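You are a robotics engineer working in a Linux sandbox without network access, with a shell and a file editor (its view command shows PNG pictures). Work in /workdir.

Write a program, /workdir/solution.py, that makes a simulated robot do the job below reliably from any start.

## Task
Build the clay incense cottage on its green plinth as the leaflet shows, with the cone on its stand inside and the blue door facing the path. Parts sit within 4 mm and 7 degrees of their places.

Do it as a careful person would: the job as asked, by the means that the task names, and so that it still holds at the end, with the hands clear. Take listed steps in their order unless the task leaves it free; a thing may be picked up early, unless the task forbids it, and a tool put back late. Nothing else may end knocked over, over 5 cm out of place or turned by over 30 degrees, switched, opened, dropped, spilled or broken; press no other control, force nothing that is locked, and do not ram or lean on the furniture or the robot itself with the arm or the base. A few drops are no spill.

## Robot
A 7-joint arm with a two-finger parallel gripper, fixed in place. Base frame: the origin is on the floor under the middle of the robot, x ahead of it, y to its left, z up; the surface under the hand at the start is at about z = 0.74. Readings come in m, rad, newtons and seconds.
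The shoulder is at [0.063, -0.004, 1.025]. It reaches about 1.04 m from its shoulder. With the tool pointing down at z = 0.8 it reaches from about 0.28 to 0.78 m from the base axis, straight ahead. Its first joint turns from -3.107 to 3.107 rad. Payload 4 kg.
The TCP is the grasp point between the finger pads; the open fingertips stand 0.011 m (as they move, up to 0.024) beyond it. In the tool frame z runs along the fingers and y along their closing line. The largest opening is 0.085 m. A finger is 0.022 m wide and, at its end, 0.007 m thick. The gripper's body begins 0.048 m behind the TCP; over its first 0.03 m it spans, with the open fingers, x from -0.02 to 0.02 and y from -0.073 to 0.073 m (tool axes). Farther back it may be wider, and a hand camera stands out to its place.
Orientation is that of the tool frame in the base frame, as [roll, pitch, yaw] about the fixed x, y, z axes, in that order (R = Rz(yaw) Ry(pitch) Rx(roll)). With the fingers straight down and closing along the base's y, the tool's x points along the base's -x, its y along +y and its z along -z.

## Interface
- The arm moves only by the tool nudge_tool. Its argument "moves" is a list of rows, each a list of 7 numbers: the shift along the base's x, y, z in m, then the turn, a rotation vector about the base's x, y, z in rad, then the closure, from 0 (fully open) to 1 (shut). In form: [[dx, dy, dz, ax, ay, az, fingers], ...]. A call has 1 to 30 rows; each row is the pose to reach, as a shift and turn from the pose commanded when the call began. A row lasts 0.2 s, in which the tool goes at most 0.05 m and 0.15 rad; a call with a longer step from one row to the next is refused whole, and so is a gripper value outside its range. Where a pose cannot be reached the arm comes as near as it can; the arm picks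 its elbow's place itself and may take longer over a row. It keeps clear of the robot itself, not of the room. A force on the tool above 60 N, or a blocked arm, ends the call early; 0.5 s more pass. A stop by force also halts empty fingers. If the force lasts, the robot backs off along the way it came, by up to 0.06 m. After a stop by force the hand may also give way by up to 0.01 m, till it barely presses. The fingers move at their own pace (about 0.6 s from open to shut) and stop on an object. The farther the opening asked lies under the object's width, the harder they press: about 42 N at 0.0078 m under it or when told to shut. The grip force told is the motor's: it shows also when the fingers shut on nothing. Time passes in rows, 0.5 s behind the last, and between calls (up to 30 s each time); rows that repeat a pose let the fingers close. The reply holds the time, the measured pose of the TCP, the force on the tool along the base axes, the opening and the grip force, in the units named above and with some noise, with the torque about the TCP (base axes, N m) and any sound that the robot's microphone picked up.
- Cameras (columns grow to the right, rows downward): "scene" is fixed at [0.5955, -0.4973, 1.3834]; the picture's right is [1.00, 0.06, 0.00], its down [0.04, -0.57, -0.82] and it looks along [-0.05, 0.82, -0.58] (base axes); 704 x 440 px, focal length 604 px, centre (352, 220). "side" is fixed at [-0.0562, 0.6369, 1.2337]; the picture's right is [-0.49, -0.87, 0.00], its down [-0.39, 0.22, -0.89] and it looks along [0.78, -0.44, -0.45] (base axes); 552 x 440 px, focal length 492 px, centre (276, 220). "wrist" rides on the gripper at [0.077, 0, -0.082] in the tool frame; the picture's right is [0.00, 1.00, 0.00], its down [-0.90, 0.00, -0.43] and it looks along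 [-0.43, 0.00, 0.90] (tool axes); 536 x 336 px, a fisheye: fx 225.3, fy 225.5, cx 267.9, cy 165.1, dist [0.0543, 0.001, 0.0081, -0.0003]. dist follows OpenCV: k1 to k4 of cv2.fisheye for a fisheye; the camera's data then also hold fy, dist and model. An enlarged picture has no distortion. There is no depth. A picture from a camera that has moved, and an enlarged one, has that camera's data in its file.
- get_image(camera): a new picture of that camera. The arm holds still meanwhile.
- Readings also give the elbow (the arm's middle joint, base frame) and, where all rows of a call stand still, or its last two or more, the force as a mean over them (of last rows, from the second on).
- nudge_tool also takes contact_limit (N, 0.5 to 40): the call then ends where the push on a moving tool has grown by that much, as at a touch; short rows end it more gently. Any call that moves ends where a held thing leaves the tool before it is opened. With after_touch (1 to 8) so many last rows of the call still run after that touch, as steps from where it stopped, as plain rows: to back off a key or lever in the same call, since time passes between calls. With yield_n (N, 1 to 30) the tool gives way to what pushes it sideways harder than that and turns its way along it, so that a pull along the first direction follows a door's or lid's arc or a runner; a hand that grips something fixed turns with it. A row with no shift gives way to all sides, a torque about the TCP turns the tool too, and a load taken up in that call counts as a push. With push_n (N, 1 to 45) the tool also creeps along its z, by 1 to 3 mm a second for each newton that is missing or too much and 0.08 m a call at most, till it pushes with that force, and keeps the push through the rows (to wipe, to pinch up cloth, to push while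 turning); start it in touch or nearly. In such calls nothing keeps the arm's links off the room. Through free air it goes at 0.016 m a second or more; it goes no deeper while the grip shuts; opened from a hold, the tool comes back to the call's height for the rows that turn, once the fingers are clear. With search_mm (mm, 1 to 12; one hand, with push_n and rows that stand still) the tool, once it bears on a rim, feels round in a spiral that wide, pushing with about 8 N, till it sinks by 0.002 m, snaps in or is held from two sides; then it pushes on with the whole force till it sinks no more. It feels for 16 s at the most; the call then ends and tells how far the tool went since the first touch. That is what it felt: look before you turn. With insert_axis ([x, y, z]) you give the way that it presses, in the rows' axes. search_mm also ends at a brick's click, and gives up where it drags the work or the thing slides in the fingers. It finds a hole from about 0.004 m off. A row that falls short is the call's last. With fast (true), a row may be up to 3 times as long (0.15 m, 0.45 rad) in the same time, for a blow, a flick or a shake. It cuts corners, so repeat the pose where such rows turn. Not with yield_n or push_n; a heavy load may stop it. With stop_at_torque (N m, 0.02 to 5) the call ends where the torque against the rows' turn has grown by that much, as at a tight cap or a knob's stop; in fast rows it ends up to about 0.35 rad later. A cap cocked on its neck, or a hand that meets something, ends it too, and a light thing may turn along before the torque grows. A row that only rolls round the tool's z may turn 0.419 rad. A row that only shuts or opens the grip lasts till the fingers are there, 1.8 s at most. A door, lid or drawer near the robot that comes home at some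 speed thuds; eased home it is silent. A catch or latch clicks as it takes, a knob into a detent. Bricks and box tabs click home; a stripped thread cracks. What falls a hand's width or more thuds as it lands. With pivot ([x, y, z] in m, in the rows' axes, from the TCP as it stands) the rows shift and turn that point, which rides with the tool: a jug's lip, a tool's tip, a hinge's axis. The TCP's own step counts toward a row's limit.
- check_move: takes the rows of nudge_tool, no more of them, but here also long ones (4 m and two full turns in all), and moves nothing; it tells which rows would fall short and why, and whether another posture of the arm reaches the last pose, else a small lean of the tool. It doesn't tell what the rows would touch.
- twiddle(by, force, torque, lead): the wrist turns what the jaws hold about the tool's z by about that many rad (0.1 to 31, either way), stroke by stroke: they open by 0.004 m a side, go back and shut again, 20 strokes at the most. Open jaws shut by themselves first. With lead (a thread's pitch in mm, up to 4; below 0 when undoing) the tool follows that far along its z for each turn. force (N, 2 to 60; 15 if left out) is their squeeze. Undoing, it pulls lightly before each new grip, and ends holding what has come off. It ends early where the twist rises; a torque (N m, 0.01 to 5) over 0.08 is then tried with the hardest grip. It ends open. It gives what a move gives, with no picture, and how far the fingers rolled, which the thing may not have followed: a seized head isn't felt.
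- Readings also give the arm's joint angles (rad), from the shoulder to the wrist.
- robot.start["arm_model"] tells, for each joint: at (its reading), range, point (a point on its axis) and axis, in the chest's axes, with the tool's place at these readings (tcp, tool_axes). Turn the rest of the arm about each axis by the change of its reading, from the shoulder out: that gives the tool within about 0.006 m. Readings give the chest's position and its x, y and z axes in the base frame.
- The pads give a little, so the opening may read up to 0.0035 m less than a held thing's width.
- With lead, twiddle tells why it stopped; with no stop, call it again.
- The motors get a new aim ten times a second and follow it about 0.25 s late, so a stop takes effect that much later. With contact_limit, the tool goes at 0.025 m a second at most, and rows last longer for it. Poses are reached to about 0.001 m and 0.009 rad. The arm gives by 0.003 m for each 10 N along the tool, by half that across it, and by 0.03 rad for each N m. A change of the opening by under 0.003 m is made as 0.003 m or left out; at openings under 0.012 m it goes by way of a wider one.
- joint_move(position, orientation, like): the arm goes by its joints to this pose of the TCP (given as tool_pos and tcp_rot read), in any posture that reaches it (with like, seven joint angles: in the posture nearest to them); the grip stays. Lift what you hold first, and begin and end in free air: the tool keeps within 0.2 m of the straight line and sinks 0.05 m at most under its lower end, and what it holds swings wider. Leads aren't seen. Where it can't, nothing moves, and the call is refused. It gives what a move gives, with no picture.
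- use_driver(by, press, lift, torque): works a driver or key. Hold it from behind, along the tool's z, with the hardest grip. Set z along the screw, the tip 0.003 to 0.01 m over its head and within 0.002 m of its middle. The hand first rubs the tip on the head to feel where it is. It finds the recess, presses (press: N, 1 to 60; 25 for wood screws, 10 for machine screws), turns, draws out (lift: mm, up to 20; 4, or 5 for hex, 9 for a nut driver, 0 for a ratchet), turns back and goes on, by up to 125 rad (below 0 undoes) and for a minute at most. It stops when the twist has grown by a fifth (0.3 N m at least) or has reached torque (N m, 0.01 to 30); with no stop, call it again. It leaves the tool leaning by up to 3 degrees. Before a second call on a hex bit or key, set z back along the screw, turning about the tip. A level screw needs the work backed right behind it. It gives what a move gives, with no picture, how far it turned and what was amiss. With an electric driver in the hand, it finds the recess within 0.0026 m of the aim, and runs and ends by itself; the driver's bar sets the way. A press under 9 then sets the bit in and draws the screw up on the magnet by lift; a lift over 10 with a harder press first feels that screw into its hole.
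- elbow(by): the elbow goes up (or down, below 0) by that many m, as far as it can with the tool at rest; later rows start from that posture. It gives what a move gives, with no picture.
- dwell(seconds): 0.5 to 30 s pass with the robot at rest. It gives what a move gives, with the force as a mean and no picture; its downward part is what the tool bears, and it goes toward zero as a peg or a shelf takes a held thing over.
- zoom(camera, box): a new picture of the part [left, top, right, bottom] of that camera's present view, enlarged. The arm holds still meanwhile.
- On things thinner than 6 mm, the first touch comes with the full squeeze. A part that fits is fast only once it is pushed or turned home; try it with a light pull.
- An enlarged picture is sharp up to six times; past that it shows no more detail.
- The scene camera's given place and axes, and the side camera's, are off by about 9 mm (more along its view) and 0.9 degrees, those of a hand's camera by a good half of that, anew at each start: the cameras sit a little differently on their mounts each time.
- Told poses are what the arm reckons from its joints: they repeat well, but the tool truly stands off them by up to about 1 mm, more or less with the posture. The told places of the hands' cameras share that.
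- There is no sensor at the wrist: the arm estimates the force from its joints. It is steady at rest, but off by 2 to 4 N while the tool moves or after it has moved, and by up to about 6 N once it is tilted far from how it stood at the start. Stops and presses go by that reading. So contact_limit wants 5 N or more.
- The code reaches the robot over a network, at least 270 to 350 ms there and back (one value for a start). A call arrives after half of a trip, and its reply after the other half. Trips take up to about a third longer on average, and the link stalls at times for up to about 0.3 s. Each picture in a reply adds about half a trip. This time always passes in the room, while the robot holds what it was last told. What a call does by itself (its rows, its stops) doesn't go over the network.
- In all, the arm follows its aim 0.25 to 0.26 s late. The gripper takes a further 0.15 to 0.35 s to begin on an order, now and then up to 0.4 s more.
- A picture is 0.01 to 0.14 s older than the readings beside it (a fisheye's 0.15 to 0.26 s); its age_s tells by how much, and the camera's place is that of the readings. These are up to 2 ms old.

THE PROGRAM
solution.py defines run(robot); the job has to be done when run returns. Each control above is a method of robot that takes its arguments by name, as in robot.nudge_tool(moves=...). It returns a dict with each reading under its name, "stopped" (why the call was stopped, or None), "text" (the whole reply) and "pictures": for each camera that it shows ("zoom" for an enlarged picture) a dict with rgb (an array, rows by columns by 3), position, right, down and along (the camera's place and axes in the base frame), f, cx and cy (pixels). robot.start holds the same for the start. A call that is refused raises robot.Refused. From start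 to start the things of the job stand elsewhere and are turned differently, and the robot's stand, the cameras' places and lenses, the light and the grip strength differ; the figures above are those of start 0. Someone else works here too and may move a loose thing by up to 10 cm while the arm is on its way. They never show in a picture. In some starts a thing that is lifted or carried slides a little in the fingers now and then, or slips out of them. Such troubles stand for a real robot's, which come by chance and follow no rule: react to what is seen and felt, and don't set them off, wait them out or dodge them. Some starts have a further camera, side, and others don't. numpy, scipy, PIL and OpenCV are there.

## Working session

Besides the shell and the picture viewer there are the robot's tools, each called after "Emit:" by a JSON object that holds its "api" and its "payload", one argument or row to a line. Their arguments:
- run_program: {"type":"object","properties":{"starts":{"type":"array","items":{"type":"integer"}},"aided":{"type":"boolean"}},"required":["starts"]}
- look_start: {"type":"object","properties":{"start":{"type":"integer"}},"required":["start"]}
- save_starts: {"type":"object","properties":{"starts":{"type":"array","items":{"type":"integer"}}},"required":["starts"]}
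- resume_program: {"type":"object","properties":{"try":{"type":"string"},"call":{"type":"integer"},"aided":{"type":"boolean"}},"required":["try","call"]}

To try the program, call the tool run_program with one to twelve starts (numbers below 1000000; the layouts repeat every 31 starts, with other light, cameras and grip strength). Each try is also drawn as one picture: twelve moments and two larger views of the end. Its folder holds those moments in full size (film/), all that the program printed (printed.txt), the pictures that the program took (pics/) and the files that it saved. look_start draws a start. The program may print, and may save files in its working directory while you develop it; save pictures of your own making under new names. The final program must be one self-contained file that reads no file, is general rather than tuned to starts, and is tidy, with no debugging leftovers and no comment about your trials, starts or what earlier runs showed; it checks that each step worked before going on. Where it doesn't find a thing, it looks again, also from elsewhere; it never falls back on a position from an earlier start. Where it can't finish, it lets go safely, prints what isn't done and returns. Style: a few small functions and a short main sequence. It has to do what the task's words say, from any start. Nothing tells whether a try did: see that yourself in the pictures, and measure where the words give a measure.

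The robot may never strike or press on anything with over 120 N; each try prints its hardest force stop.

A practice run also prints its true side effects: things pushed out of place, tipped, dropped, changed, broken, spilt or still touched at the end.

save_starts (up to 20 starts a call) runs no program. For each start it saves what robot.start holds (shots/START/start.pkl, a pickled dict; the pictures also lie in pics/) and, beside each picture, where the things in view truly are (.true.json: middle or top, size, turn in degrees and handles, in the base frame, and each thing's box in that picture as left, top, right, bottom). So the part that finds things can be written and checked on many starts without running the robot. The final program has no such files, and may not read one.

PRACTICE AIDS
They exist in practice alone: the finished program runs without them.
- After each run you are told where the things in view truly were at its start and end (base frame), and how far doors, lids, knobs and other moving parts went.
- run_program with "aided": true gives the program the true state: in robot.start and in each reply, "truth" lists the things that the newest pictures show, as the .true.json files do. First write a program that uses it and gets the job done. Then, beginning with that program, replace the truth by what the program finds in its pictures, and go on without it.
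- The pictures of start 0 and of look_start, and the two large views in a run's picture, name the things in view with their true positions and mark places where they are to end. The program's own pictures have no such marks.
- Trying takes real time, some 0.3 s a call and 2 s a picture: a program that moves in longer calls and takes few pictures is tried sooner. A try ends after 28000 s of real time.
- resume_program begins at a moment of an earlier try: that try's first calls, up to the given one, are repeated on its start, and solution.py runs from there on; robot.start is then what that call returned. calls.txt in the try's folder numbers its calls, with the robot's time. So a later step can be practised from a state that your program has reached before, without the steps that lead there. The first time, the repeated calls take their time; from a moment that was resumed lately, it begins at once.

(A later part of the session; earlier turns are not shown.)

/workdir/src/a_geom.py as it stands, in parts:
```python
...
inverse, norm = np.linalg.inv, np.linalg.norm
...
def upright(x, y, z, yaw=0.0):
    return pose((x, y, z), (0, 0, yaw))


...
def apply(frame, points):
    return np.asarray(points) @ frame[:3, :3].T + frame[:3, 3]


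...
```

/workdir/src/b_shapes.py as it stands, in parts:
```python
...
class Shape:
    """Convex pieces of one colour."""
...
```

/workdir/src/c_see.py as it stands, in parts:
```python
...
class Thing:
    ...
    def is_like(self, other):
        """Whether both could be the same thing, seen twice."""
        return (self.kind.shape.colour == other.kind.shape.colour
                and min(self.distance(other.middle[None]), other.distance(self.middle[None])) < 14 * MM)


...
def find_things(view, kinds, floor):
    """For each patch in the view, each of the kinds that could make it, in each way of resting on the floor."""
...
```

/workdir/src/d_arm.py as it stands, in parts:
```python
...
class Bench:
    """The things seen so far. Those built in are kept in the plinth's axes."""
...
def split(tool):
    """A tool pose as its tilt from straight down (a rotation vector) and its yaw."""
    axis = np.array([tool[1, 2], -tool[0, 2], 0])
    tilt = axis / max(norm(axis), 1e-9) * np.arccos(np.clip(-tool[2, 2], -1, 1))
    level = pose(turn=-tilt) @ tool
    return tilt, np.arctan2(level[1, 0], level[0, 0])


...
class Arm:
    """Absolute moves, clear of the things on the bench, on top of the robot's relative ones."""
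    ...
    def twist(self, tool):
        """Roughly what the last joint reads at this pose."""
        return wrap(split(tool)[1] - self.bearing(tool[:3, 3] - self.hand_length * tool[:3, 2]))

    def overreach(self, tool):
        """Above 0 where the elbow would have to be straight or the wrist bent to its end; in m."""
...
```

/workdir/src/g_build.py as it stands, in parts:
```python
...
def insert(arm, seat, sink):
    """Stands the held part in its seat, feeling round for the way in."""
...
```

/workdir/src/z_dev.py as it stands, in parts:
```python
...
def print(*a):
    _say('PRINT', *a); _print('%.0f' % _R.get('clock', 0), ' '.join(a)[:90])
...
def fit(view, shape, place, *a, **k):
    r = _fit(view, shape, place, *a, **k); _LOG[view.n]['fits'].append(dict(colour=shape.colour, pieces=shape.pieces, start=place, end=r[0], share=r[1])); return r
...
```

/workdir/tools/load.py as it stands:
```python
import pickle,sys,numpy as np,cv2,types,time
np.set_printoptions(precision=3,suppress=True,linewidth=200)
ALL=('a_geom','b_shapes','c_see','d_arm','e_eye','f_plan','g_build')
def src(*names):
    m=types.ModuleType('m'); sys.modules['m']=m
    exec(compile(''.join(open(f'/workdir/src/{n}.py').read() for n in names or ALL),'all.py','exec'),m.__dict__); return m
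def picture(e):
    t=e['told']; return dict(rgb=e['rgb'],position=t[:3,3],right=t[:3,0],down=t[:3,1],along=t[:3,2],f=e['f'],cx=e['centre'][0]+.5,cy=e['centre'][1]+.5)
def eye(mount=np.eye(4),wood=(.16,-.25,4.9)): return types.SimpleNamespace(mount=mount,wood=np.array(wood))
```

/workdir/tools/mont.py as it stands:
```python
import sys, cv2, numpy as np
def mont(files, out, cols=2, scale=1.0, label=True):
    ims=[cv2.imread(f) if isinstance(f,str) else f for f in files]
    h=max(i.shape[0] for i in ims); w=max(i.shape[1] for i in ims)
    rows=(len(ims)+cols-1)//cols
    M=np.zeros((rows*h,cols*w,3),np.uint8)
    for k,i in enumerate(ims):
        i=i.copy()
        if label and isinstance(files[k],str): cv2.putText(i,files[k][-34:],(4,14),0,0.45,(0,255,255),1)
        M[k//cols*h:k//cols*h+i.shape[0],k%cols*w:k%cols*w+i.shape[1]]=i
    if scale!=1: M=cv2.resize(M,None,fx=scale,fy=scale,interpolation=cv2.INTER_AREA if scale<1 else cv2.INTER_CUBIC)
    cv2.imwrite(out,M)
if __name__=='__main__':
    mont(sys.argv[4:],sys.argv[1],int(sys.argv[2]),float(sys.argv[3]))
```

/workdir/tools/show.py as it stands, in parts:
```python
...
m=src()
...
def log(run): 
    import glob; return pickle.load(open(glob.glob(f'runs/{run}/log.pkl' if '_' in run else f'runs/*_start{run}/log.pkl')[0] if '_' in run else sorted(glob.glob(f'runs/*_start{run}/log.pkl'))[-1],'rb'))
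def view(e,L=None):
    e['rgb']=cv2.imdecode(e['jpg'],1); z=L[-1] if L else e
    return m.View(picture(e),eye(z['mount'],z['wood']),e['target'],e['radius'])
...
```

Emit:
{"api": "run_program", "payload": {
  "starts": [2,4,10,11,12,13,14,15,16,17,18,19],
  "aided": true
}}

```text
start 2: the program ran to its end; ended at 736 s after 416 calls; force stops 0; side effects: none; picture: runs/016_start2/film.png
truly, at the start (base frame, m): cottage plinth middle [0.548, 0.36, 0.75], turned 51.0 degrees; grooved post middle [0.318, 0.227, 0.78], turned -72.0 degrees; grooved post middle [0.736, 0.292, 0.78], turned -154.0 degrees; grooved post middle [0.562, 0.193, 0.78], turned -110.0 degrees; grooved post middle [0.488, 0.102, 0.78], turned -141.0 degrees; square window wall middle [0.281, 0.419, 0.778], turned 45.0 degrees; door wall middle [0.31, 0.39, 0.778], turned 45.0 degrees; square window wall middle [0.34, 0.36, 0.778], turned 45.0 degrees; round window wall middle [0.37, 0.33, 0.778], turned 45.0 degrees; incense stand middle [0.222, 0.452, 0.752], turned 39.0 degrees; incense cone middle [0.36, 0.249, 0.755], turned 17.0 degrees; cottage roof middle [0.687, 0.137, 0.779], turned -71.0 degrees; cottage chimney middle [0.192, 0.346, 0.755], turned 124.0 degrees; slotted drying block middle [0.325, 0.375, 0.749], turned -45.0 degrees
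truly, at the end (base frame, m): cottage plinth middle [0.548, 0.36, 0.75], turned 51.0 degrees; grooved post middle [0.54, 0.421, 0.786], turned -39.0 degrees; grooved post middle [0.593, 0.378, 0.786], turned -130.0 degrees; grooved post middle [0.54, 0.313, 0.786], turned -39.0 degrees; grooved post middle [0.488, 0.356, 0.786], turned -129.0 degrees; square window wall middle [0.514, 0.335, 0.791], turned -39.0 degrees; door wall middle [0.567, 0.345, 0.791], turned 50.0 degrees; square window wall middle [0.566, 0.4, 0.791], turned -39.0 degrees; round window wall middle [0.514, 0.388, 0.791], turned 51.0 degrees; incense stand middle [0.54, 0.367, 0.758], turned -26.0 degrees; incense cone middle [0.54, 0.367, 0.78], turned 80.0 degrees; cottage roof middle [0.54, 0.367, 0.857], turned -129.0 degrees; cottage chimney middle [0.54, 0.368, 0.903], turned 84.0 degrees; slotted drying block middle [0.325, 0.375, 0.749], turned -45.0 degrees; cottage leaflet middle [0.835, 0.423, 0.873], turned -45.0 degrees
734 The cottage is built.
pecks 1 1 1 1 1 1 1 1 1 1 1 1 pics 100 real 1223

start 4: the program ran to its end; ended at 765 s after 442 calls; force stops 0; side effects: none; picture: runs/016_start4/film.png
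truly, at the start (base frame, m): cottage plinth middle [0.66, 0.227, 0.75], turned -35.0 degrees; grooved post middle [0.737, 0.113, 0.78], turned -38.0 degrees; grooved post middle [0.704, 0.03, 0.78], turned 163.0 degrees; grooved post middle [0.801, 0.329, 0.78], turned -86.0 degrees; grooved post middle [0.549, 0.165, 0.78], turned 61.0 degrees; square window wall middle [0.435, 0.45, 0.778], turned 38.0 degrees; door wall middle [0.461, 0.417, 0.778], turned 38.0 degrees; square window wall middle [0.487, 0.384, 0.778], turned 38.0 degrees; round window wall middle [0.513, 0.351, 0.778], turned 38.0 degrees; incense stand middle [0.54, 0.475, 0.752], turned 142.0 degrees; incense cone middle [0.587, 0.422, 0.755], turned -131.0 degrees; cottage roof middle [0.899, 0.024, 0.779], turned -136.0 degrees; cottage chimney middle [0.614, 0.358, 0.755], turned -42.0 degrees; slotted drying block middle [0.474, 0.401, 0.749], turned -52.0 degrees
truly, at the end (base frame, m): cottage plinth middle [0.661, 0.227, 0.75], turned -35.0 degrees; grooved post middle [0.681, 0.183, 0.786], turned -35.0 degrees; grooved post middle [0.651, 0.287, 0.786], turned -125.0 degrees; grooved post middle [0.72, 0.238, 0.786], turned -35.0 degrees; grooved post middle [0.612, 0.231, 0.786], turned 55.0 degrees; square window wall middle [0.632, 0.258, 0.791], turned 55.0 degrees; door wall middle [0.647, 0.206, 0.791], turned -35.0 degrees; square window wall middle [0.701, 0.21, 0.791], turned 55.0 degrees; round window wall middle [0.686, 0.262, 0.791], turned -36.0 degrees; incense stand middle [0.667, 0.234, 0.758], turned 132.0 degrees; incense cone middle [0.667, 0.233, 0.78], turned -150.0 degrees; cottage roof middle [0.667, 0.233, 0.857], turned 145.0 degrees; cottage chimney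 middle [0.667, 0.232, 0.903], turned 29.0 degrees; slotted drying block middle [0.474, 0.4, 0.749], turned -52.0 degrees
762 The cottage is built.
pecks 1 1 2 1 1 1 1 1 1 1 1 1 pics 106 real 1313

start 10: the program ran to its end; ended at 1581 s after 954 calls; force stops 0; side effects: none; picture: runs/016_start10/film.png
truly, at the start (base frame, m): cottage plinth middle [0.652, 0.133, 0.75], turned 34.0 degrees; grooved post middle [0.516, 0.003, 0.78], turned 104.0 degrees; grooved post middle [0.554, 0.03, 0.78], turned -175.0 degrees; grooved post middle [0.436, 0.149, 0.78], turned 79.0 degrees; grooved post middle [0.771, 0.036, 0.78], turned -155.0 degrees; square window wall middle [0.425, 0.342, 0.778], turned 57.0 degrees; door wall middle [0.461, 0.319, 0.778], turned 57.0 degrees; square window wall middle [0.496, 0.297, 0.778], turned 57.0 degrees; round window wall middle [0.531, 0.274, 0.778], turned 57.0 degrees; incense stand middle [0.357, 0.252, 0.752], turned -169.0 degrees; incense cone middle [0.296, 0.233, 0.755], turned -125.0 degrees; cottage roof middle [0.829, -0.107, 0.779], turned -176.0 degrees; cottage chimney middle [0.486, 0.097, 0.755], turned -14.0 degrees; slotted drying block middle [0.478, 0.308, 0.749], turned -33.0 degrees; cottage leaflet middle [0.837, 0.317, 0.873], turned -38.0 degrees
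truly, at the end (base frame, m): cottage plinth middle [0.652, 0.133, 0.75], turned 34.0 degrees; grooved post middle [0.662, 0.194, 0.786], turned 124.0 degrees; grooved post middle [0.7, 0.137, 0.786], turned -146.0 degrees; grooved post middle [0.593, 0.147, 0.786], turned 124.0 degrees; grooved post middle [0.63, 0.09, 0.786], turned -146.0 degrees; square window wall middle [0.611, 0.119, 0.791], turned -56.0 degrees; door wall middle [0.664, 0.114, 0.791], turned 34.0 degrees; square window wall middle [0.681, 0.166, 0.791], turned -56.0 degrees; round window wall middle [0.627, 0.171, 0.791], turned 34.0 degrees; incense stand middle [0.646, 0.142, 0.758], turned 162.0 degrees; incense cone middle [0.645, 0.143, 0.78], turned -172.0 degrees; cottage roof middle [0.646, 0.143, 0.857], turned -146.0 degrees; cottage chimney middle [0.646, 0.144, 0.903], turned 19.0 degrees; slotted drying block middle [0.478, 0.308, 0.749], turned -33.0 degrees; cottage leaflet middle [0.837, 0.317, 0.873], turned -38.0 degrees
386 post: it has slid in the fingers
723 square window wall: it does not go into its seat
1116 square window wall: none is to be seen where the hand can take it
1579 The cottage is built.
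pecks 1 1 1 1 1 1 2 1 25 4 0 3 1 1 6 pics 231 real 2651

start 11: the program ran to its end; ended at 709 s after 426 calls; force stops 0; side effects: none; picture: runs/016_start11/film.png
truly, at the start (base frame, m): cottage plinth middle [0.623, -0.01, 0.75], turned -147.0 degrees; grooved post middle [0.455, -0.091, 0.78], turned 62.0 degrees; grooved post middle [0.411, 0.165, 0.78], turned 36.0 degrees; grooved post middle [0.688, -0.258, 0.78], turned 127.0 degrees; grooved post middle [0.473, 0.029, 0.78], turned -118.0 degrees; square window wall middle [0.573, 0.278, 0.778], turned -6.0 degrees; door wall middle [0.568, 0.236, 0.778], turned -6.0 degrees; square window wall middle [0.564, 0.195, 0.778], turned -6.0 degrees; round window wall middle [0.56, 0.153, 0.778], turned -6.0 degrees; incense stand middle [0.441, 0.265, 0.752], turned 55.0 degrees; incense cone middle [0.485, 0.095, 0.755], turned -174.0 degrees; cottage roof middle [0.543, -0.286, 0.779], turned -27.0 degrees; cottage chimney middle [0.672, 0.321, 0.755], turned -110.0 degrees; scrap tray middle [0.635, -0.55, 0.755], turned -90.0 degrees
truly, at the end (base frame, m): cottage plinth middle [0.623, -0.01, 0.75], turned -147.0 degrees; grooved post middle [0.613, -0.07, 0.786], turned 123.0 degrees; grooved post middle [0.682, -0.024, 0.786], turned 33.0 degrees; grooved post middle [0.645, 0.033, 0.786], turned -146.0 degrees; grooved post middle [0.575, -0.013, 0.786], turned -57.0 degrees; square window wall middle [0.663, 0.004, 0.791], turned -57.0 degrees; door wall middle [0.61, 0.009, 0.791], turned 33.0 degrees; square window wall middle [0.595, -0.042, 0.791], turned -57.0 degrees; round window wall middle [0.648, -0.047, 0.791], turned 33.0 degrees; incense stand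 middle [0.63, -0.018, 0.758], turned 35.0 degrees; incense cone middle [0.63, -0.019, 0.78], turned -173.0 degrees; cottage roof middle [0.628, -0.02, 0.857], turned 33.0 degrees; cottage chimney middle [0.628, -0.021, 0.903], turned -136.0 degrees; slotted drying block middle [0.566, 0.215, 0.749], turned -96.0 degrees; cottage leaflet middle [0.883, 0.054, 0.873], turned -92.0 degrees
707 The cottage is built.
pecks 1 1 1 1 1 1 1 1 1 1 1 1 pics 101 real 1217

start 12: the program ran to its end; ended at 700 s after 413 calls; force stops 0; side effects: none; picture: runs/016_start12/film.png
truly, at the start (base frame, m): cottage plinth middle [0.473, 0.265, 0.75], turned -135.0 degrees; grooved post middle [0.588, -0.04, 0.78], turned -57.0 degrees; grooved post middle [0.564, 0.116, 0.78], turned 144.0 degrees; grooved post middle [0.57, 0.357, 0.78], turned -81.0 degrees; grooved post middle [0.295, 0.17, 0.78], turned 83.0 degrees; square window wall middle [0.257, 0.44, 0.778], turned 32.0 degrees; door wall middle [0.28, 0.404, 0.778], turned 32.0 degrees; square window wall middle [0.302, 0.369, 0.778], turned 32.0 degrees; round window wall middle [0.325, 0.333, 0.778], turned 32.0 degrees; incense stand middle [0.398, 0.163, 0.752], turned -72.0 degrees; incense cone middle [0.464, 0.467, 0.755], turned 64.0 degrees; cottage roof middle [0.674, 0.027, 0.779], turned -158.0 degrees; cottage chimney middle [0.348, 0.18, 0.755], turned -42.0 degrees; slotted drying block middle [0.291, 0.386, 0.749], turned -58.0 degrees
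truly, at the end (base frame, m): cottage plinth middle [0.473, 0.265, 0.75], turned -135.0 degrees; grooved post middle [0.534, 0.263, 0.786], turned -45.0 degrees; grooved post middle [0.426, 0.252, 0.786], turned 135.0 degrees; grooved post middle [0.474, 0.204, 0.786], turned -45.0 degrees; grooved post middle [0.486, 0.312, 0.786], turned 135.0 degrees; square window wall middle [0.51, 0.287, 0.791], turned -46.0 degrees; door wall middle [0.455, 0.282, 0.791], turned 44.0 degrees; square window wall middle [0.449, 0.228, 0.791], turned -46.0 degrees; round window wall middle [0.503, 0.234, 0.791], turned 44.0 degrees; incense stand middle [0.48, 0.258, 0.758], turned -57.0 degrees; incense cone middle [0.479, 0.258, 0.78], turned 47.0 degrees; cottage roof middle [0.48, 0.258, 0.857], turned -136.0 degrees; cottage chimney middle [0.481, 0.258, 0.903], turned -11.0 degrees; slotted drying block middle [0.291, 0.386, 0.749], turned -58.0 degrees; cottage leaflet middle [0.633, 0.521, 0.873], turned -49.0 degrees
698 The cottage is built.
pecks 1 1 1 1 1 1 1 1 1 1 1 1 pics 100 real 1193

start 13: the program ran to its end; ended at 802 s after 487 calls; force stops 0; side effects: none; picture: runs/016_start13/film.png
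truly, at the start (base frame, m): cottage plinth middle [0.662, 0.091, 0.75], turned -116.0 degrees; grooved post middle [0.618, 0.235, 0.78], turned 45.0 degrees; grooved post middle [0.746, -0.004, 0.78], turned -178.0 degrees; grooved post middle [0.686, -0.076, 0.78], turned -141.0 degrees; grooved post middle [0.545, -0.012, 0.78], turned -67.0 degrees; square window wall middle [0.431, 0.281, 0.778], turned 22.0 degrees; door wall middle [0.447, 0.242, 0.778], turned 22.0 degrees; square window wall middle [0.463, 0.203, 0.778], turned 22.0 degrees; round window wall middle [0.479, 0.164, 0.778], turned 22.0 degrees; incense stand middle [0.58, -0.054, 0.752], turned -73.0 degrees; incense cone middle [0.356, 0.326, 0.755], turned -148.0 degrees; cottage roof middle [0.839, -0.085, 0.779], turned -74.0 degrees; cottage chimney middle [0.352, 0.117, 0.755], turned -133.0 degrees
truly, at the end (base frame, m): cottage plinth middle [0.662, 0.091, 0.75], turned -116.0 degrees; grooved post middle [0.622, 0.064, 0.786], turned -26.0 degrees; grooved post middle [0.72, 0.11, 0.786], turned 154.0 degrees; grooved post middle [0.658, 0.14, 0.786], turned -116.0 degrees; grooved post middle [0.683, 0.035, 0.786], turned -116.0 degrees; square window wall middle [0.688, 0.126, 0.791], turned -26.0 degrees; door wall middle [0.639, 0.102, 0.791], turned 64.0 degrees; square window wall middle [0.652, 0.05, 0.791], turned -26.0 degrees; round window wall middle [0.701, 0.073, 0.791], turned 64.0 degrees; incense stand middle [0.671, 0.088, 0.758], turned -38.0 degrees; incense cone middle [0.671, 0.088, 0.78], turned -176.0 degrees; cottage roof middle [0.671, 0.088, 0.857], turned -116.0 degrees; cottage chimney middle [0.67, 0.089, 0.903], turned -86.0 degrees; slotted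 drying block middle [0.455, 0.223, 0.749], turned -68.0 degrees; cottage leaflet middle [0.836, 0.335, 0.873], turned -45.0 degrees
740 chimney: it has been moved
799 The cottage is built.
pecks 1 1 2 1 1 1 1 1 1 1 1 0 2 pics 119 real 1350

start 14: the program ran to its end; ended at 3530 s after 2236 calls; force stops 0; side effects: none; picture: runs/016_start14/film.png
truly, at the start (base frame, m): cottage plinth middle [0.642, 0.21, 0.75], turned 106.0 degrees; grooved post middle [0.51, 0.034, 0.78], turned 64.0 degrees; grooved post middle [0.626, 0.012, 0.78], turned 61.0 degrees; grooved post middle [0.68, 0.045, 0.78], turned -67.0 degrees; grooved post middle [0.701, -0.015, 0.78], turned -72.0 degrees; square window wall middle [0.303, 0.323, 0.778], turned 63.0 degrees; door wall middle [0.34, 0.304, 0.778], turned 63.0 degrees; square window wall middle [0.378, 0.285, 0.778], turned 63.0 degrees; round window wall middle [0.415, 0.266, 0.778], turned 63.0 degrees; incense stand middle [0.542, 0.394, 0.752], turned 99.0 degrees; incense cone middle [0.376, 0.463, 0.755], turned -172.0 degrees; cottage roof middle [0.878, 0.066, 0.779], turned -166.0 degrees; cottage chimney middle [0.504, 0.352, 0.755], turned 167.0 degrees; slotted drying block middle [0.359, 0.295, 0.749], turned -27.0 degrees; hand crank middle [0.229, 0.552, 0.751], turned 45.0 degrees
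truly, at the end (base frame, m): cottage plinth middle [0.642, 0.21, 0.75], turned 106.0 degrees; grooved post middle [0.589, 0.238, 0.786], turned 106.0 degrees; grooved post middle [0.653, 0.257, 0.786], turned 106.0 degrees; grooved post middle [0.676, 0.176, 0.786], turned -74.0 degrees; grooved post middle [0.612, 0.157, 0.786], turned -74.0 degrees; square window wall middle [0.303, 0.323, 0.778], turned 63.0 degrees; door wall middle [0.34, 0.304, 0.778], turned 63.0 degrees; square window wall middle [0.378, 0.285, 0.778], turned 63.0 degrees; round window wall middle [0.444, 0.254, 0.757], turned 63.0 degrees; incense stand middle [0.633, 0.207, 0.758], turned 70.0 degrees; incense cone middle [0.633, 0.207, 0.78], turned 157.0 degrees; cottage roof middle [0.878, 0.066, 0.779], turned -166.0 degrees; cottage chimney middle [0.504, 0.352, 0.755], turned 167.0 degrees; slotted drying block middle [0.359, 0.295, 0.749], turned -27.0 degrees
516 round window wall: it does not go into its seat
1144 round window wall: none is to be seen where the hand can take it
1737 round window wall: none is to be seen where the hand can take it
2334 round window wall: none is to be seen where the hand can take it
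2938 round window wall: none is to be seen where the hand can take it
3527 round window wall: none is to be seen where the hand can take it
3527 Stopped, as round window wall failed 6 times. Not built in: round window wall, square wind
pecks 1 1 2 1 1 1 25 1 0 0 0 0 pics 696 real 4575

start 15: the program ran to its end; ended at 715 s after 425 calls; force stops 0; side effects: none; picture: runs/016_start15/film.png
truly, at the start (base frame, m): cottage plinth middle [0.643, 0.24, 0.75], turned 161.0 degrees; grooved post middle [0.698, -0.002, 0.78], turned -30.0 degrees; grooved post middle [0.848, 0.012, 0.78], turned -1.0 degrees; grooved post middle [0.586, 0.114, 0.78], turned 125.0 degrees; grooved post middle [0.683, 0.389, 0.78], turned 23.0 degrees; square window wall middle [0.384, 0.429, 0.778], turned 48.0 degrees; door wall middle [0.415, 0.4, 0.778], turned 48.0 degrees; square window wall middle [0.446, 0.372, 0.778], turned 48.0 degrees; round window wall middle [0.477, 0.344, 0.778], turned 48.0 degrees; incense stand middle [0.416, 0.199, 0.752], turned 87.0 degrees; incense cone middle [0.534, 0.532, 0.755], turned -24.0 degrees; cottage roof middle [0.804, 0.139, 0.779], turned -144.0 degrees; cottage chimney middle [0.617, 0.409, 0.755], turned 106.0 degrees; slotted drying block middle [0.43, 0.386, 0.749], turned -42.0 degrees
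truly, at the end (base frame, m): cottage plinth middle [0.644, 0.239, 0.75], turned 161.0 degrees; grooved post middle [0.669, 0.185, 0.786], turned -19.0 degrees; grooved post middle [0.59, 0.212, 0.786], turned -19.0 degrees; grooved post middle [0.691, 0.249, 0.786], turned 71.0 degrees; grooved post middle [0.611, 0.276, 0.786], turned 72.0 degrees; square window wall middle [0.679, 0.217, 0.791], turned 71.0 degrees; door wall middle [0.651, 0.264, 0.791], turned -19.0 degrees; square window wall middle [0.6, 0.244, 0.791], turned 71.0 degrees; round window wall middle [0.629, 0.199, 0.791], turned -18.0 degrees; incense stand middle [0.64, 0.23, 0.758], turned 71.0 degrees; incense cone middle [0.64, 0.231, 0.78], turned -37.0 degrees; cottage roof middle [0.64, 0.231, 0.857], turned 161.0 degrees; cottage chimney middle [0.639, 0.232, 0.903], turned 100.0 degrees; slotted drying block middle [0.43, 0.386, 0.749], turned -42.0 degrees
713 The cottage is built.
pecks 1 1 1 1 1 1 1 1 1 1 1 1 pics 102 real 1287

start 16: the program ran to its end; ended at 715 s after 428 calls; force stops 0; side effects: none; picture: runs/016_start16/film.png
truly, at the start (base frame, m): cottage plinth middle [0.614, 0.323, 0.75], turned -60.0 degrees; grooved post middle [0.524, 0.191, 0.78], turned -75.0 degrees; grooved post middle [0.477, 0.219, 0.78], turned 125.0 degrees; grooved post middle [0.743, 0.263, 0.78], turned 74.0 degrees; grooved post middle [0.731, 0.201, 0.78], turned -35.0 degrees; square window wall middle [0.294, 0.438, 0.778], turned 33.0 degrees; door wall middle [0.317, 0.403, 0.778], turned 33.0 degrees; square window wall middle [0.34, 0.367, 0.778], turned 33.0 degrees; round window wall middle [0.363, 0.332, 0.778], turned 33.0 degrees; incense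 stand middle [0.383, 0.557, 0.752], turned -28.0 degrees; incense cone middle [0.476, 0.656, 0.755], turned -129.0 degrees; cottage roof middle [0.792, 0.117, 0.779], turned 33.0 degrees; cottage chimney middle [0.458, 0.505, 0.755], turned 159.0 degrees; slotted drying block middle [0.328, 0.385, 0.749], turned -57.0 degrees; hand crank middle [0.194, 0.658, 0.751], turned 45.0 degrees; spacer block middle [0.085, 0.693, 0.758], turned -45.0 degrees
truly, at the end (base frame, m): cottage plinth middle [0.614, 0.323, 0.75], turned -60.0 degrees; grooved post middle [0.573, 0.347, 0.786], turned -60.0 degrees; grooved post middle [0.615, 0.274, 0.786], turned 120.0 degrees; grooved post middle [0.631, 0.381, 0.786], turned 121.0 degrees; grooved post middle [0.674, 0.308, 0.786], turned -60.0 degrees; square window wall middle [0.602, 0.363, 0.791], turned 30.0 degrees; door wall middle [0.594, 0.31, 0.791], turned -60.0 degrees; square window wall middle [0.645, 0.291, 0.791], turned 31.0 degrees; round window wall middle [0.654, 0.344, 0.791], turned -60.0 degrees; incense stand middle [0.624, 0.328, 0.758], turned -48.0 degrees; incense cone middle [0.625, 0.327, 0.78], turned -161.0 degrees; cottage roof middle [0.624, 0.327, 0.857], turned -60.0 degrees; cottage chimney middle [0.625, 0.327, 0.903], turned 142.0 degrees; slotted drying block middle [0.329, 0.384, 0.749], turned -57.0 degrees; cottage leaflet middle [0.787, 0.552, 0.873], turned -39.0 degrees
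712 The cottage is built.
pecks 1 1 1 1 2 1 1 1 1 1 1 1 pics 100 real 1232

start 17: the program ran to its end; ended at 728 s after 430 calls; force stops 0; side effects: none; picture: runs/016_start17/film.png
truly, at the start (base frame, m): cottage plinth middle [0.565, 0.159, 0.75], turned -33.0 degrees; grooved post middle [0.347, 0.306, 0.78], turned 121.0 degrees; grooved post middle [0.396, 0.251, 0.78], turned -126.0 degrees; grooved post middle [0.795, 0.127, 0.78], turned -146.0 degrees; grooved post middle [0.446, 0.429, 0.78], turned -153.0 degrees; square window wall middle [0.279, 0.484, 0.778], turned 45.0 degrees; door wall middle [0.308, 0.454, 0.778], turned 45.0 degrees; square window wall middle [0.338, 0.424, 0.778], turned 45.0 degrees; round window wall middle [0.367, 0.394, 0.778], turned 45.0 degrees; incense stand middle [0.441, 0.528, 0.752], turned -6.0 degrees; incense cone middle [0.278, 0.34, 0.755], turned 51.0 degrees; cottage roof middle [0.61, 0.406, 0.779], turned 146.0 degrees; cottage chimney middle [0.508, 0.318, 0.755], turned 138.0 degrees
truly, at the end (base frame, m): cottage plinth middle [0.565, 0.159, 0.75], turned -33.0 degrees; grooved post middle [0.554, 0.219, 0.786], turned 147.0 degrees; grooved post middle [0.516, 0.162, 0.786], turned -123.0 degrees; grooved post middle [0.624, 0.173, 0.786], turned -123.0 degrees; grooved post middle [0.587, 0.116, 0.786], turned -123.0 degrees; square window wall middle [0.535, 0.191, 0.791], turned 57.0 degrees; door wall middle [0.551, 0.139, 0.791], turned -33.0 degrees; square window wall middle [0.605, 0.144, 0.791], turned 57.0 degrees; round window wall middle [0.589, 0.196, 0.791], turned -33.0 degrees; incense stand middle [0.57, 0.167, 0.758], turned -43.0 degrees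; incense cone middle [0.57, 0.167, 0.78], turned 43.0 degrees; cottage roof middle [0.571, 0.167, 0.857], turned 147.0 degrees; cottage chimney middle [0.57, 0.168, 0.903], turned 120.0 degrees
726 The cottage is built.
pecks 1 1 1 1 1 1 1 1 1 1 1 3 pics 100 real 1311

start 18: the program ran to its end; ended at 105 s after 67 calls; force stops 0; side effects: none; picture: runs/016_start18/film.png
truly, at the start (base frame, m): cottage plinth middle [0.609, 0.374, 0.75], turned 126.0 degrees; grooved post middle [0.396, 0.287, 0.78], turned 83.0 degrees; grooved post middle [0.588, 0.147, 0.78], turned 20.0 degrees; grooved post middle [0.696, 0.118, 0.78], turned 175.0 degrees; grooved post middle [0.498, 0.194, 0.78], turned -45.0 degrees; square window wall middle [0.364, 0.559, 0.778], turned 51.0 degrees; door wall middle [0.397, 0.533, 0.778], turned 51.0 degrees; square window wall middle [0.429, 0.506, 0.778], turned 51.0 degrees; round window wall middle [0.462, 0.48, 0.778], turned 51.0 degrees; incense stand middle [0.435, 0.365, 0.752], turned 76.0 degrees; incense cone middle [0.449, 0.272, 0.755], turned -119.0 degrees; cottage roof middle [0.769, 0.216, 0.779], turned 42.0 degrees; cottage chimney middle [0.544, 0.514, 0.755], turned 149.0 degrees
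truly, at the end (base frame, m): cottage plinth middle [0.609, 0.374, 0.75], turned 126.0 degrees; grooved post middle [0.396, 0.287, 0.78], turned 83.0 degrees; grooved post middle [0.588, 0.147, 0.78], turned 20.0 degrees; grooved post middle [0.696, 0.118, 0.78], turned 175.0 degrees; grooved post middle [0.498, 0.194, 0.78], turned -45.0 degrees; square window wall middle [0.364, 0.559, 0.778], turned 51.0 degrees; door wall middle [0.397, 0.533, 0.778], turned 51.0 degrees; square window wall middle [0.429, 0.506, 0.778], turned 51.0 degrees; round window wall middle [0.462, 0.48, 0.778], turned 51.0 degrees; incense stand middle [0.435, 0.365, 0.752], turned 76.0 degrees; incense cone middle [0.449, 0.272, 0.755], turned -119.0 degrees; cottage roof middle [0.769, 0.216, 0.779], turned 42.0 degrees; cottage chimney middle [0.544, 0.514, 0.755], turned 149.0 degrees; slotted drying block middle [0.413, 0.519, 0.749], turned -39.0 degrees; cottage leaflet middle [0.803, 0.541, 0.873], turned -47.0 degrees
36 looking over the table: a pose was out of reach
70 looking over the table: a pose was out of reach
104 looking over the table: a pose was out of reach
104 Stopped, as looking over the table failed 3 times. Not built in: stand, cone, post, post, 
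pecks  pics 21 real 149

start 19: the program ran to its end; ended at 715 s after 426 calls; force stops 0; side effects: none; picture: runs/016_start19/film.png
truly, at the start (base frame, m): cottage plinth middle [0.586, 0.2, 0.75], turned -16.0 degrees; grooved post middle [0.381, 0.165, 0.78], turned 14.0 degrees; grooved post middle [0.711, 0.316, 0.78], turned 175.0 degrees; grooved post middle [0.624, 0.003, 0.78], turned 166.0 degrees; grooved post middle [0.77, 0.166, 0.78], turned -44.0 degrees; square window wall middle [0.337, 0.395, 0.778], turned 63.0 degrees; door wall middle [0.374, 0.376, 0.778], turned 63.0 degrees; square window wall middle [0.412, 0.357, 0.778], turned 63.0 degrees; round window wall middle [0.449, 0.338, 0.778], turned 63.0 degrees; incense stand middle [0.487, 0.084, 0.752], turned -58.0 degrees; incense cone middle [0.309, 0.491, 0.755], turned -158.0 degrees; cottage roof middle [0.74, 0.047, 0.779], turned -125.0 degrees; cottage chimney middle [0.574, 0.481, 0.755], turned -70.0 degrees; hand crank middle [0.194, 0.587, 0.751], turned 45.0 degrees; spacer block middle [0.085, 0.622, 0.758], turned -45.0 degrees; slotted drying block middle [0.393, 0.366, 0.749], turned -27.0 degrees
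truly, at the end (base frame, m): cottage plinth middle [0.586, 0.2, 0.75], turned -16.0 degrees; grooved post middle [0.539, 0.188, 0.786], turned -16.0 degrees; grooved post middle [0.558, 0.254, 0.786], turned 164.0 degrees; grooved post middle [0.62, 0.165, 0.786], turned 164.0 degrees; grooved post middle [0.639, 0.231, 0.786], turned -106.0 degrees; square window wall middle [0.549, 0.221, 0.791], turned 74.0 degrees; door wall middle [0.579, 0.176, 0.791], turned -16.0 degrees; square window wall middle [0.63, 0.197, 0.791], turned 74.0 degrees; round window wall middle [0.599, 0.242, 0.791], turned -16.0 degrees; incense stand middle [0.589, 0.21, 0.758], turned -42.0 degrees; incense cone middle [0.59, 0.21, 0.78], turned 161.0 degrees; cottage roof middle [0.59, 0.209, 0.857], turned 164.0 degrees; cottage chimney middle [0.589, 0.208, 0.903], turned -52.0 degrees; slotted drying block middle [0.393, 0.366, 0.749], turned -27.0 degrees
713 The cottage is built.
pecks 1 1 1 1 1 1 1 1 1 2 1 1 pics 100 real 1282
```

```bash
cd /workdir; cut -c1-220 runs/016_start18/log.txt | head -8; echo; grep -n -A22 "== round" runs/016_start14/log.txt | cut -c1-150 | head -16; grep peck runs/016_start14/log.txt | sed -n 9,34p | awk '{gsub(/\[|\]/," "); printf "(%s,%s)%s ",$3,$4,$5}'; echo; grep -B4 -A3 "PRINT" runs/016_start13/log.txt | cut -c1-150 | head -8
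```

```text
  35.6    !! 22 None None [0.545 0.294 1.086] 0.0852 [-1. -0. -1.]
  35.6 PRINT looking over the table: a pose was out of reach
  69.9    !! 44 None None [0.543 0.294 1.087] 0.0852 [-2. -1. -2.]
  69.9 PRINT looking over the table: a pose was out of reach
 103.7    !! 66 None None [0.55  0.293 1.087] 0.0852 [-0. -1. -0.]
 103.7 PRINT looking over the table: a pose was out of reach
 103.7 PRINT Stopped, as looking over the table failed 3 times. Not built in: stand, cone, post, post, post, post, round window wall, square window wall, square window wall, door wall, roof, chimney

72: 385.8 == round window wall call 230
73- 395.3    #56 loose_parts/inspect round window wall [0.415 0.266 0.777] y63 q0.99 err [-0.  0. -1.] y63.0 t0 d [0.  0.5 0. ]
74- 400.2  inspect round window wall [0.415 0.267 0.777] y65 q0.79 err [-0.  1. -1.] y63.0 t0 -> True
75- 400.2  plan tilt 0.00 twists 0.5 1.5 drop 0.0
76- 404.3    #58 fetch/pick_up round window wall [0.414 0.266 0.777] y63 q0.98 err [-1. -0. -1.] y63.0 t0 d [-0.1 -0.1  0. ]
77- 409.6    #59 fetch/pick_up round window wall [0.415 0.267 0.777] y63 q0.93 err [-0.  1. -1.] y63.0 t0 d [0.2 0.7 0. ]
78- 419.2    #60 seat_shift post [0.611 0.157 0.785] y107 q0.90 err [-1. -0. -1.] y-74.0 t0 d [ 0.3 -0.3  0. ]
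79- 422.8    #61 seat_shift post [0.588 0.238 0.785] y107 q0.88 err [ 0. -0. -1.] y106.0 t0 d [ 0.5 -0.1  0. ]
80- 427.8    peck [ 1.1  1.2 90.6] rim 68 open 6.0 [1. 1. 4.] call 257
81- 431.5    peck [-0.1 -0.8 90.9] rim 68 open 6.0 [-1. -0.  2.] call 260
82- 435.2    peck [-0.  -0.1 90.6] rim 68 open 6.0 [-0.  1.  2.] call 263
83- 438.7    peck [-0.6  0.5 90.6] rim 68 open 6.0 [-0. -1.  2.] call 266
84- 442.3    peck [ 0.  -1.2 90.9] rim 68 open 6.0 [-0. -1.  0.] call 269
85- 446.1    peck [ 0.2  0.5 90.2] rim 68 open 6.0 [-1. -1.  2.] call 272
86- 449.7    peck [-0.   0.2 90.4] rim 68 open 6.0 [ 2. -0.  2.] call 275
87- 453.2    peck [-0.1 -0.1 90.2] rim 68 open 6.0 [-0. -2.  2.] call 278
(-0.1,-0.8)90.9 (-0.,-0.1)90.6 (-0.6,0.5)90.6 (0.,-1.2)90.9 (0.2,0.5)90.2 (-0.,0.2)90.4 (-0.1,-0.1)90.2 (0.3,0.7)90.4 (-0.5,-0.1)90.3 (0.8,0.1)90.1 (-0.8,-0.5)90.4 (0.7,-0.)90.2 (0.1,0.7)90.1 (-0.5,-0.3)90.6 (-0.,-0.1)90.2 (-0.2,-0.1)90. (0.4,0.)90. (0.9,0.)90.2 (-1.1,0.4)89.8 (-0.6,-0.3)89.9 (-0.3,-0.6)90.2 (0.7,0.6)89.9 (-0.3,-0.)89.8 (0.3,-0.5)89.7 (-0.4,-0.4)40.2 
 730.2  inspect chimney [0.352 0.118 0.754] y0 q0.71 err [-0.  1. -1.] y-133.0 t0 -> True
 730.2  plan tilt 0.00 twists 0.1 -0.1 drop 0.0
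 736.0    #110 fetch/pick_up chimney [0.352 0.118 0.754] y-18 q0.99 err [-0.  1. -1.] y-133.0 t0 d [-0.2  0.2  0. ]
 740.0    #111 fetch/pick_up FAILED chimney q0.00 d 
 740.0 PRINT chimney: it has been moved
 740.0 == chimney call 449
 744.9    #112 find_plinth/look_round FAILED plinth q0.42 d 
 754.1    #114 loose_parts/inspect chimney [0.4   0.089 0.754] y18 q0.99 err [-0.  1. -1.] y-87.0 t0 d [-0.  -0.1  0. ]
```

```bash
cd /workdir && awk '/== square/{c++} c==1' runs/016_start10/log.txt | grep -v peck | cut -c1-150; awk '/==/{printf "\n%s: ", $3} /peck/{gsub(/\[|\]/," "); printf "(%s,%s)%s ",$3,$4,$5}' runs/016_start10/log.txt | tail -11;  head -1 runs/016_start10/log.txt; head -1 runs/016_start14/log.txt
```

```text
 581.4 == square window wall call 335
 591.3  inspect square window wall [0.425 0.343 0.777] y58 q0.70 err [ 0.  1. -1.] y57.0 t0 -> False
 595.9    #86 loose_parts/inspect square window wall [0.496 0.298 0.777] y57 q0.96 err [-0.  1. -1.] y57.0 t0 d [0.2 0.4 0. ]
 600.6  inspect square window wall [0.496 0.297 0.777] y58 q0.90 err [ 0.  0. -1.] y57.0 t0 -> True
 600.6  plan tilt 0.00 twists 0.4 -1.2 drop 0.0
 604.4    #88 fetch/pick_up square window wall [0.496 0.298 0.777] y58 q0.97 err [ 0.  1. -1.] y57.0 t0 d [ 0.2 -0.2  0. ]
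 608.5    #89 fetch/pick_up square window wall [0.496 0.298 0.777] y58 q0.74 err [-0.  1. -1.] y57.0 t0 d [-0.2  0.4  0. ]
 619.9    #90 seat_shift post [0.63  0.091 0.785] y34 q0.88 err [-0.  1. -1.] y-146.0 t0 d [-0.4  0.5  0. ]
 623.5    #91 seat_shift post [0.592 0.147 0.785] y35 q0.83 err [ 0.  0. -1.] y124.0 t0 d [0.1 0.7 0. ]
 722.8 PRINT square window wall: it does not go into its seat
post: (0.2,-0.7)2.9 
post: (0.1,-0.1)8.7 
post: (-1.,-0.1)8.6 (0.5,-0.5)-0.1 
round: (0.3,-0.1)0.4 
square: (-0.3,-0.2)87.2 (0.8,0.7)87.1 (-0.7,-0.1)87.3 (0.3,-0.8)87.1 (-0.1,1.1)87.3 (-0.2,0.)87.1 (-0.1,-0.1)87. (0.2,-0.4)86.9 (-0.,0.3)87. (-0.,0.)87.1 (0.5,-0.1)86.8 (-0.5,0.4)87.1 (-0.2,-0.3)87. (0.1,0.)87. (0.3,-0.3)86.8 (-0.3,0.1)87.1 (0.4,0.3)86.8 (-0.2,-0.2)86.9 (-0.3,0.4)86.6 (0.6,-0.6)87.2 (-0.6,0.2)87. (0.3,-0.3)86.6 (0.3,1.)86.8 (-0.1,-0.2)87. (-0.3,-0.1)87.1 
square: (-0.8,0.2)22.2 (0.7,0.2)67.7 (0.1,-0.)67.9 (-0.,-0.4)0. 
square: 
square: (0.,-0.)68.2 (0.5,0.7)68. (0.6,-0.2)0.1 
door: (0.4,-0.)-0.2 
roof: (0.2,-0.3)0.1 
chimney: (-0.5,0.5)7.7 (0.6,-0.1)7.3 (-0.4,-0.2)7.9 (0.2,0.3)7.6 (-0.1,-0.3)7.8 (0.1,0.4)0.1  104.2 stock: table 0.7397 mount [-0.01   0.001 -0.009] wood [ 0.161 -0.229  4.945] leaflet [0.836 0.314] 0.90
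 100.8 stock: table 0.7397 mount [-0.001 -0.002 -0.013] wood [ 0.173 -0.273  4.856] leaflet [0.859 0.422] 0.94
```

```bash
cd /workdir && cat > tools/inhand.py <<'EOF'
import sys; sys.path.insert(0,'tools')
from show import *
K={k.name:k for k in m.LOOSE}
for r in sys.argv[1:]:
    L=log(r); o=[]
    for i,e in enumerate(L):
        if not e['held']: continue
        k=K[e['held'][0]]; c=[t for t in e['truth'] if k.name in t['name']]
        if not c: continue
        t=min(c,key=lambda t:np.linalg.norm(np.array(t['centre'])-e['tool'][:3,3]))
        d=(m.apply(np.linalg.inv(e['tool']),t['centre'])-m.apply(e['held'][1],k.shape.middle))*1e3
        if abs(d[2])>3.5 or t['tilt']>2: o.append(f"#{i} {k.name[:6]} {d.round(0)} t{t['tilt']}")
    print(r,' | '.join(o))
EOF
python tools/inhand.py 2 4 10 11 12 13 14 15 16 17 19; python tools/show.py 10:85:- 10:85:bright 14:61:- 14:66:-; grep -n inspect runs/016_start14/log.txt | sed -n 14,18p | cut -c1-150
```

```text
2 #29 cone [-1. -0.  0.] t12 | #47 post [-1. -1. -0.] t6
4 #29 cone [-0. -1.  0.] t6 | #53 post [ 0. -0. -1.] t23 | #97 roof [-0. -1.  1.] t34 | #98 roof [ 0. -0.  1.] t34
10 #29 cone [-0. -1. -0.] t6 | #53 post [-1.  0.  8.] t1 | #90 square [-2.  1. 20.] t3 | #91 square [-2.  1. 20.] t3 | #222 roof [-0. -0. -1.] t11 | #223 roof [-0.  0. -0.] t11
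11 #29 cone [-0. -0. -0.] t6
12 #23 stand [ 1. -1.  4.] t0 | #29 cone [ 0. -1.  3.] t6 | #85 door w [ 0. -1.  4.] t0 | #91 roof [1. 0. 4.] t0 | #92 roof [1. 0. 4.] t0
13 #29 cone [-1.  1. -1.] t6 | #91 roof [ 1.  1. -1.] t17 | #92 roof [2. 0. 0.] t17
14 #29 cone [ 0.  0. -0.] t6 | #60 round  [ 1. -1. 24.] t4 | #61 round  [ 2. -1. 25.] t4
15 #29 cone [-1. -1.  0.] t6 | #47 post [-1. -0.  0.] t6 | #53 post [-0.  0.  0.] t17 | #93 roof [-1.  0.  1.] t11 | #94 roof [-1.  1.  0.] t11
16 #29 cone [ 1. -0. -2.] t11 | #35 post [ 0.  0. -1.] t6 | #41 post [-0. -0. -1.] t6 | #91 roof [-0.  0. -2.] t6 | #92 roof [ 0. -0. -1.] t6
17 #23 stand [-1. -0. -4.] t0 | #29 cone [-1.  1. -1.] t6 | #53 post [-2. -0. -1.] t6
19 #29 cone [-0. -0. -1.] t6 | #41 post [-0.  0. -0.] t6 | #53 post [-0. -0. -1.] t6
73: 395.3    #56 loose_parts/inspect round window wall [0.415 0.266 0.777] y63 q0.99 err [-0.  0. -1.] y63.0 t0 d [0.  0.5 0. ]
74: 400.2  inspect round window wall [0.415 0.267 0.777] y65 q0.79 err [-0.  1. -1.] y63.0 t0 -> True
110: 541.4  inspect round window wall [0.414 0.266 0.777] y63 q0.98 err [-30.  12.  20.] y63.0 t116 -> False
111: 545.6    #66 loose_parts/inspect round window wall [0.441 0.254 0.743] y63 LYING q0.60 err [ -3.   0. -14.] y63.0 t116 d [-0.8  0.   0. ]
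112: 550.3  inspect round window wall [0.443 0.255 0.743] y59 LYING q0.89 err [ -1.   1. -14.] y63.0 t116 -> True
```

View /workdir/tmp/m.png

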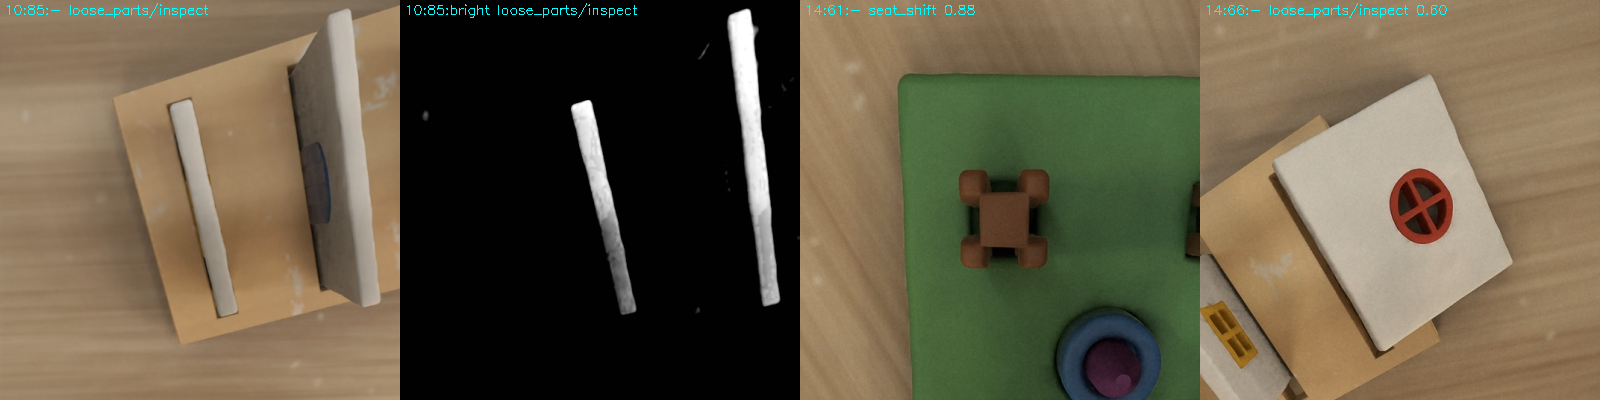

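```bash
cd /workdir && cat > tools/t10.py <<'EOF'
import sys,glob; sys.path.insert(0,'tools')
from show import *
K={k.name:k for k in m.LOOSE}; R=[]
for r in sorted(glob.glob('runs/01[456]*')):
    r=r[5:]; L=log(r); n=0
    for i,e in enumerate(L):
        if e['held'] or not e['truth'] or e['radius']>.07 or not(e['tag'].endswith('inspect') or e['tag'].endswith('pick_up')): continue
        c=[t for t in e['truth'] if 'wall' in t['name'] and t['tilt']<2 and np.linalg.norm(np.array(t['centre'])+[0,0,.0326]-e['target'])<.012]
        if not c or np.linalg.norm(e['told'][:2,3]-e['target'][:2])>.03: continue
        n+=1
        if n>14: break
        t=c[0]; k=K[t['name']]; v=view(e,L); p=m.upright(*e['target'][:2],e['target'][2]-.0653,np.radians(t['yaw']))
        a=m.fit(v,k.top,p); b=m.fit(v,k.shape,p); c=m.fit(v,m.Shape('white',*k.top.pieces),p)
        f=[x.match for x in m.find_things(v,[k],e['target'][2]-.0703) if x.is_like(m.Thing(k,p))]
        R.append((r,i,a[1],b[1],c[1],max(f,default=0),np.linalg.norm((a[0]-b[0])[:2,3])*1e3))
A=np.array([x[2:] for x in R]); print(len(A)); print(np.percentile(A,[0,2,10,50,90,100],axis=0).round(2))
for x in R:
    if min(x[2:6])<.66: print(x[0],x[1],np.round(x[2:],2))
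EOF
python tools/t10.py | head -30; python - <<'EOF'
import sys; sys.path.insert(0,'/workdir/tools')
import os; os.chdir('/workdir')
from show import *
L=log('18'); st=pickle.load(open('shots/18/start.pkl','rb')); arm=m.Arm(types.SimpleNamespace(start=st),m.Bench())
for e in L[4:8]: print(e['target'],e['tool'][:3,3],m.split(e['tool']),arm.twist(e['tool']),arm.overreach(e['tool']))
print(st['arm_model']['range'],arm.shoulder,st['joint angles'],st['tool_pos'])
EOF
```

```text
177
[[ 0.    0.48  0.36  0.    0.02]
 [ 0.55  0.55  0.51  0.    0.02]
 [ 0.84  0.89  0.9   0.63  0.04]
 [ 0.98  0.99  0.99  0.74  0.13]
 [ 0.99  0.99  0.99  0.84  0.25]
 [ 0.99  0.99  0.99  0.89 32.57]]
014_start5 68 [0.52 0.62 0.62 0.63 7.02]
014_start5 70 [0.99 0.99 0.99 0.63 0.11]
014_start5 80 [0.98 0.98 0.99 0.65 0.25]
014_start5 99 [0.6  0.55 0.53 0.63 5.59]
014_start5 101 [0.97 0.95 0.96 0.56 0.13]
015_start0 68 [ 0.34  0.61  0.6   0.69 24.4 ]
015_start0 90 [0.97 0.99 0.99 0.65 0.08]
015_start1 98 [ 0.63  0.55  0.45  0.7  10.43]
015_start8 70 [0.95 0.99 0.99 0.61 0.1 ]
015_start8 98 [ 0.64  0.57  0.36  0.71 11.05]
015_start9 70 [0.99 0.99 0.99 0.65 0.04]
015_start9 78 [0.97 0.99 0.99 0.62 0.16]
015_start9 88 [0.91 0.99 0.99 0.62 0.22]
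015_start9 98 [ 0.61  0.48  0.5   0.62 15.49]
015_start9 100 [0.99 0.96 0.99 0.65 0.17]
016_start10 85 [0.82 0.99 0.99 0.   0.2 ]
016_start10 88 [0.97 0.99 0.99 0.   0.19]
016_start10 94 [0.81 0.99 0.99 0.   0.4 ]
016_start10 95 [0.78 0.99 0.99 0.   0.24]
016_start10 99 [0.82 0.99 0.99 0.   0.22]
016_start10 100 [0.79 0.99 0.99 0.   0.36]
016_start10 104 [ 0.48  0.62  0.63  0.   12.2 ]
016_start10 108 [0.97 0.99 0.99 0.62 0.22]
[ 0.584 -0.367  0.74 ] [ 0.534 -0.332  1.086] (array([-0.107, -0.155,  0.   ]), np.float64(-0.6079441258960594)) 0.004302981174515885 -0.06152398479345014
[ 0.69  -0.111  0.74 ] [ 0.63  -0.101  1.086] (array([-0.028, -0.181,  0.   ]), np.float64(-0.1756703513651147)) 0.0012648078682224728 -0.060506316695714296
[0.678 0.166 0.74 ] [0.619 0.149 1.086] (array([ 0.049, -0.186,  0.   ]), np.float64(0.25796077416822794)) -0.003663856188236281 -0.062083031810419145
[0.09  0.399 0.74 ] [0.085 0.337 1.087] (array([ 0.185, -0.008,  0.   ]), np.float64(1.496518802305968)) 0.006843282067609202 -0.07769213988114668
[[-3.05433, 3.05433], [-2.19911, 2.19911], [-3.05433, 3.05433], [0.03491, 2.53073], [-3.05433, 3.05433], [-2.04204, 2.04204], [-3.05433, 3.05433]] [0.06  0.    1.025] [2.246, -0.885, 1.309, 1.639, 0.86, 1.728, 2.246] [0.4599, -0.0006, 1.0406]
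```

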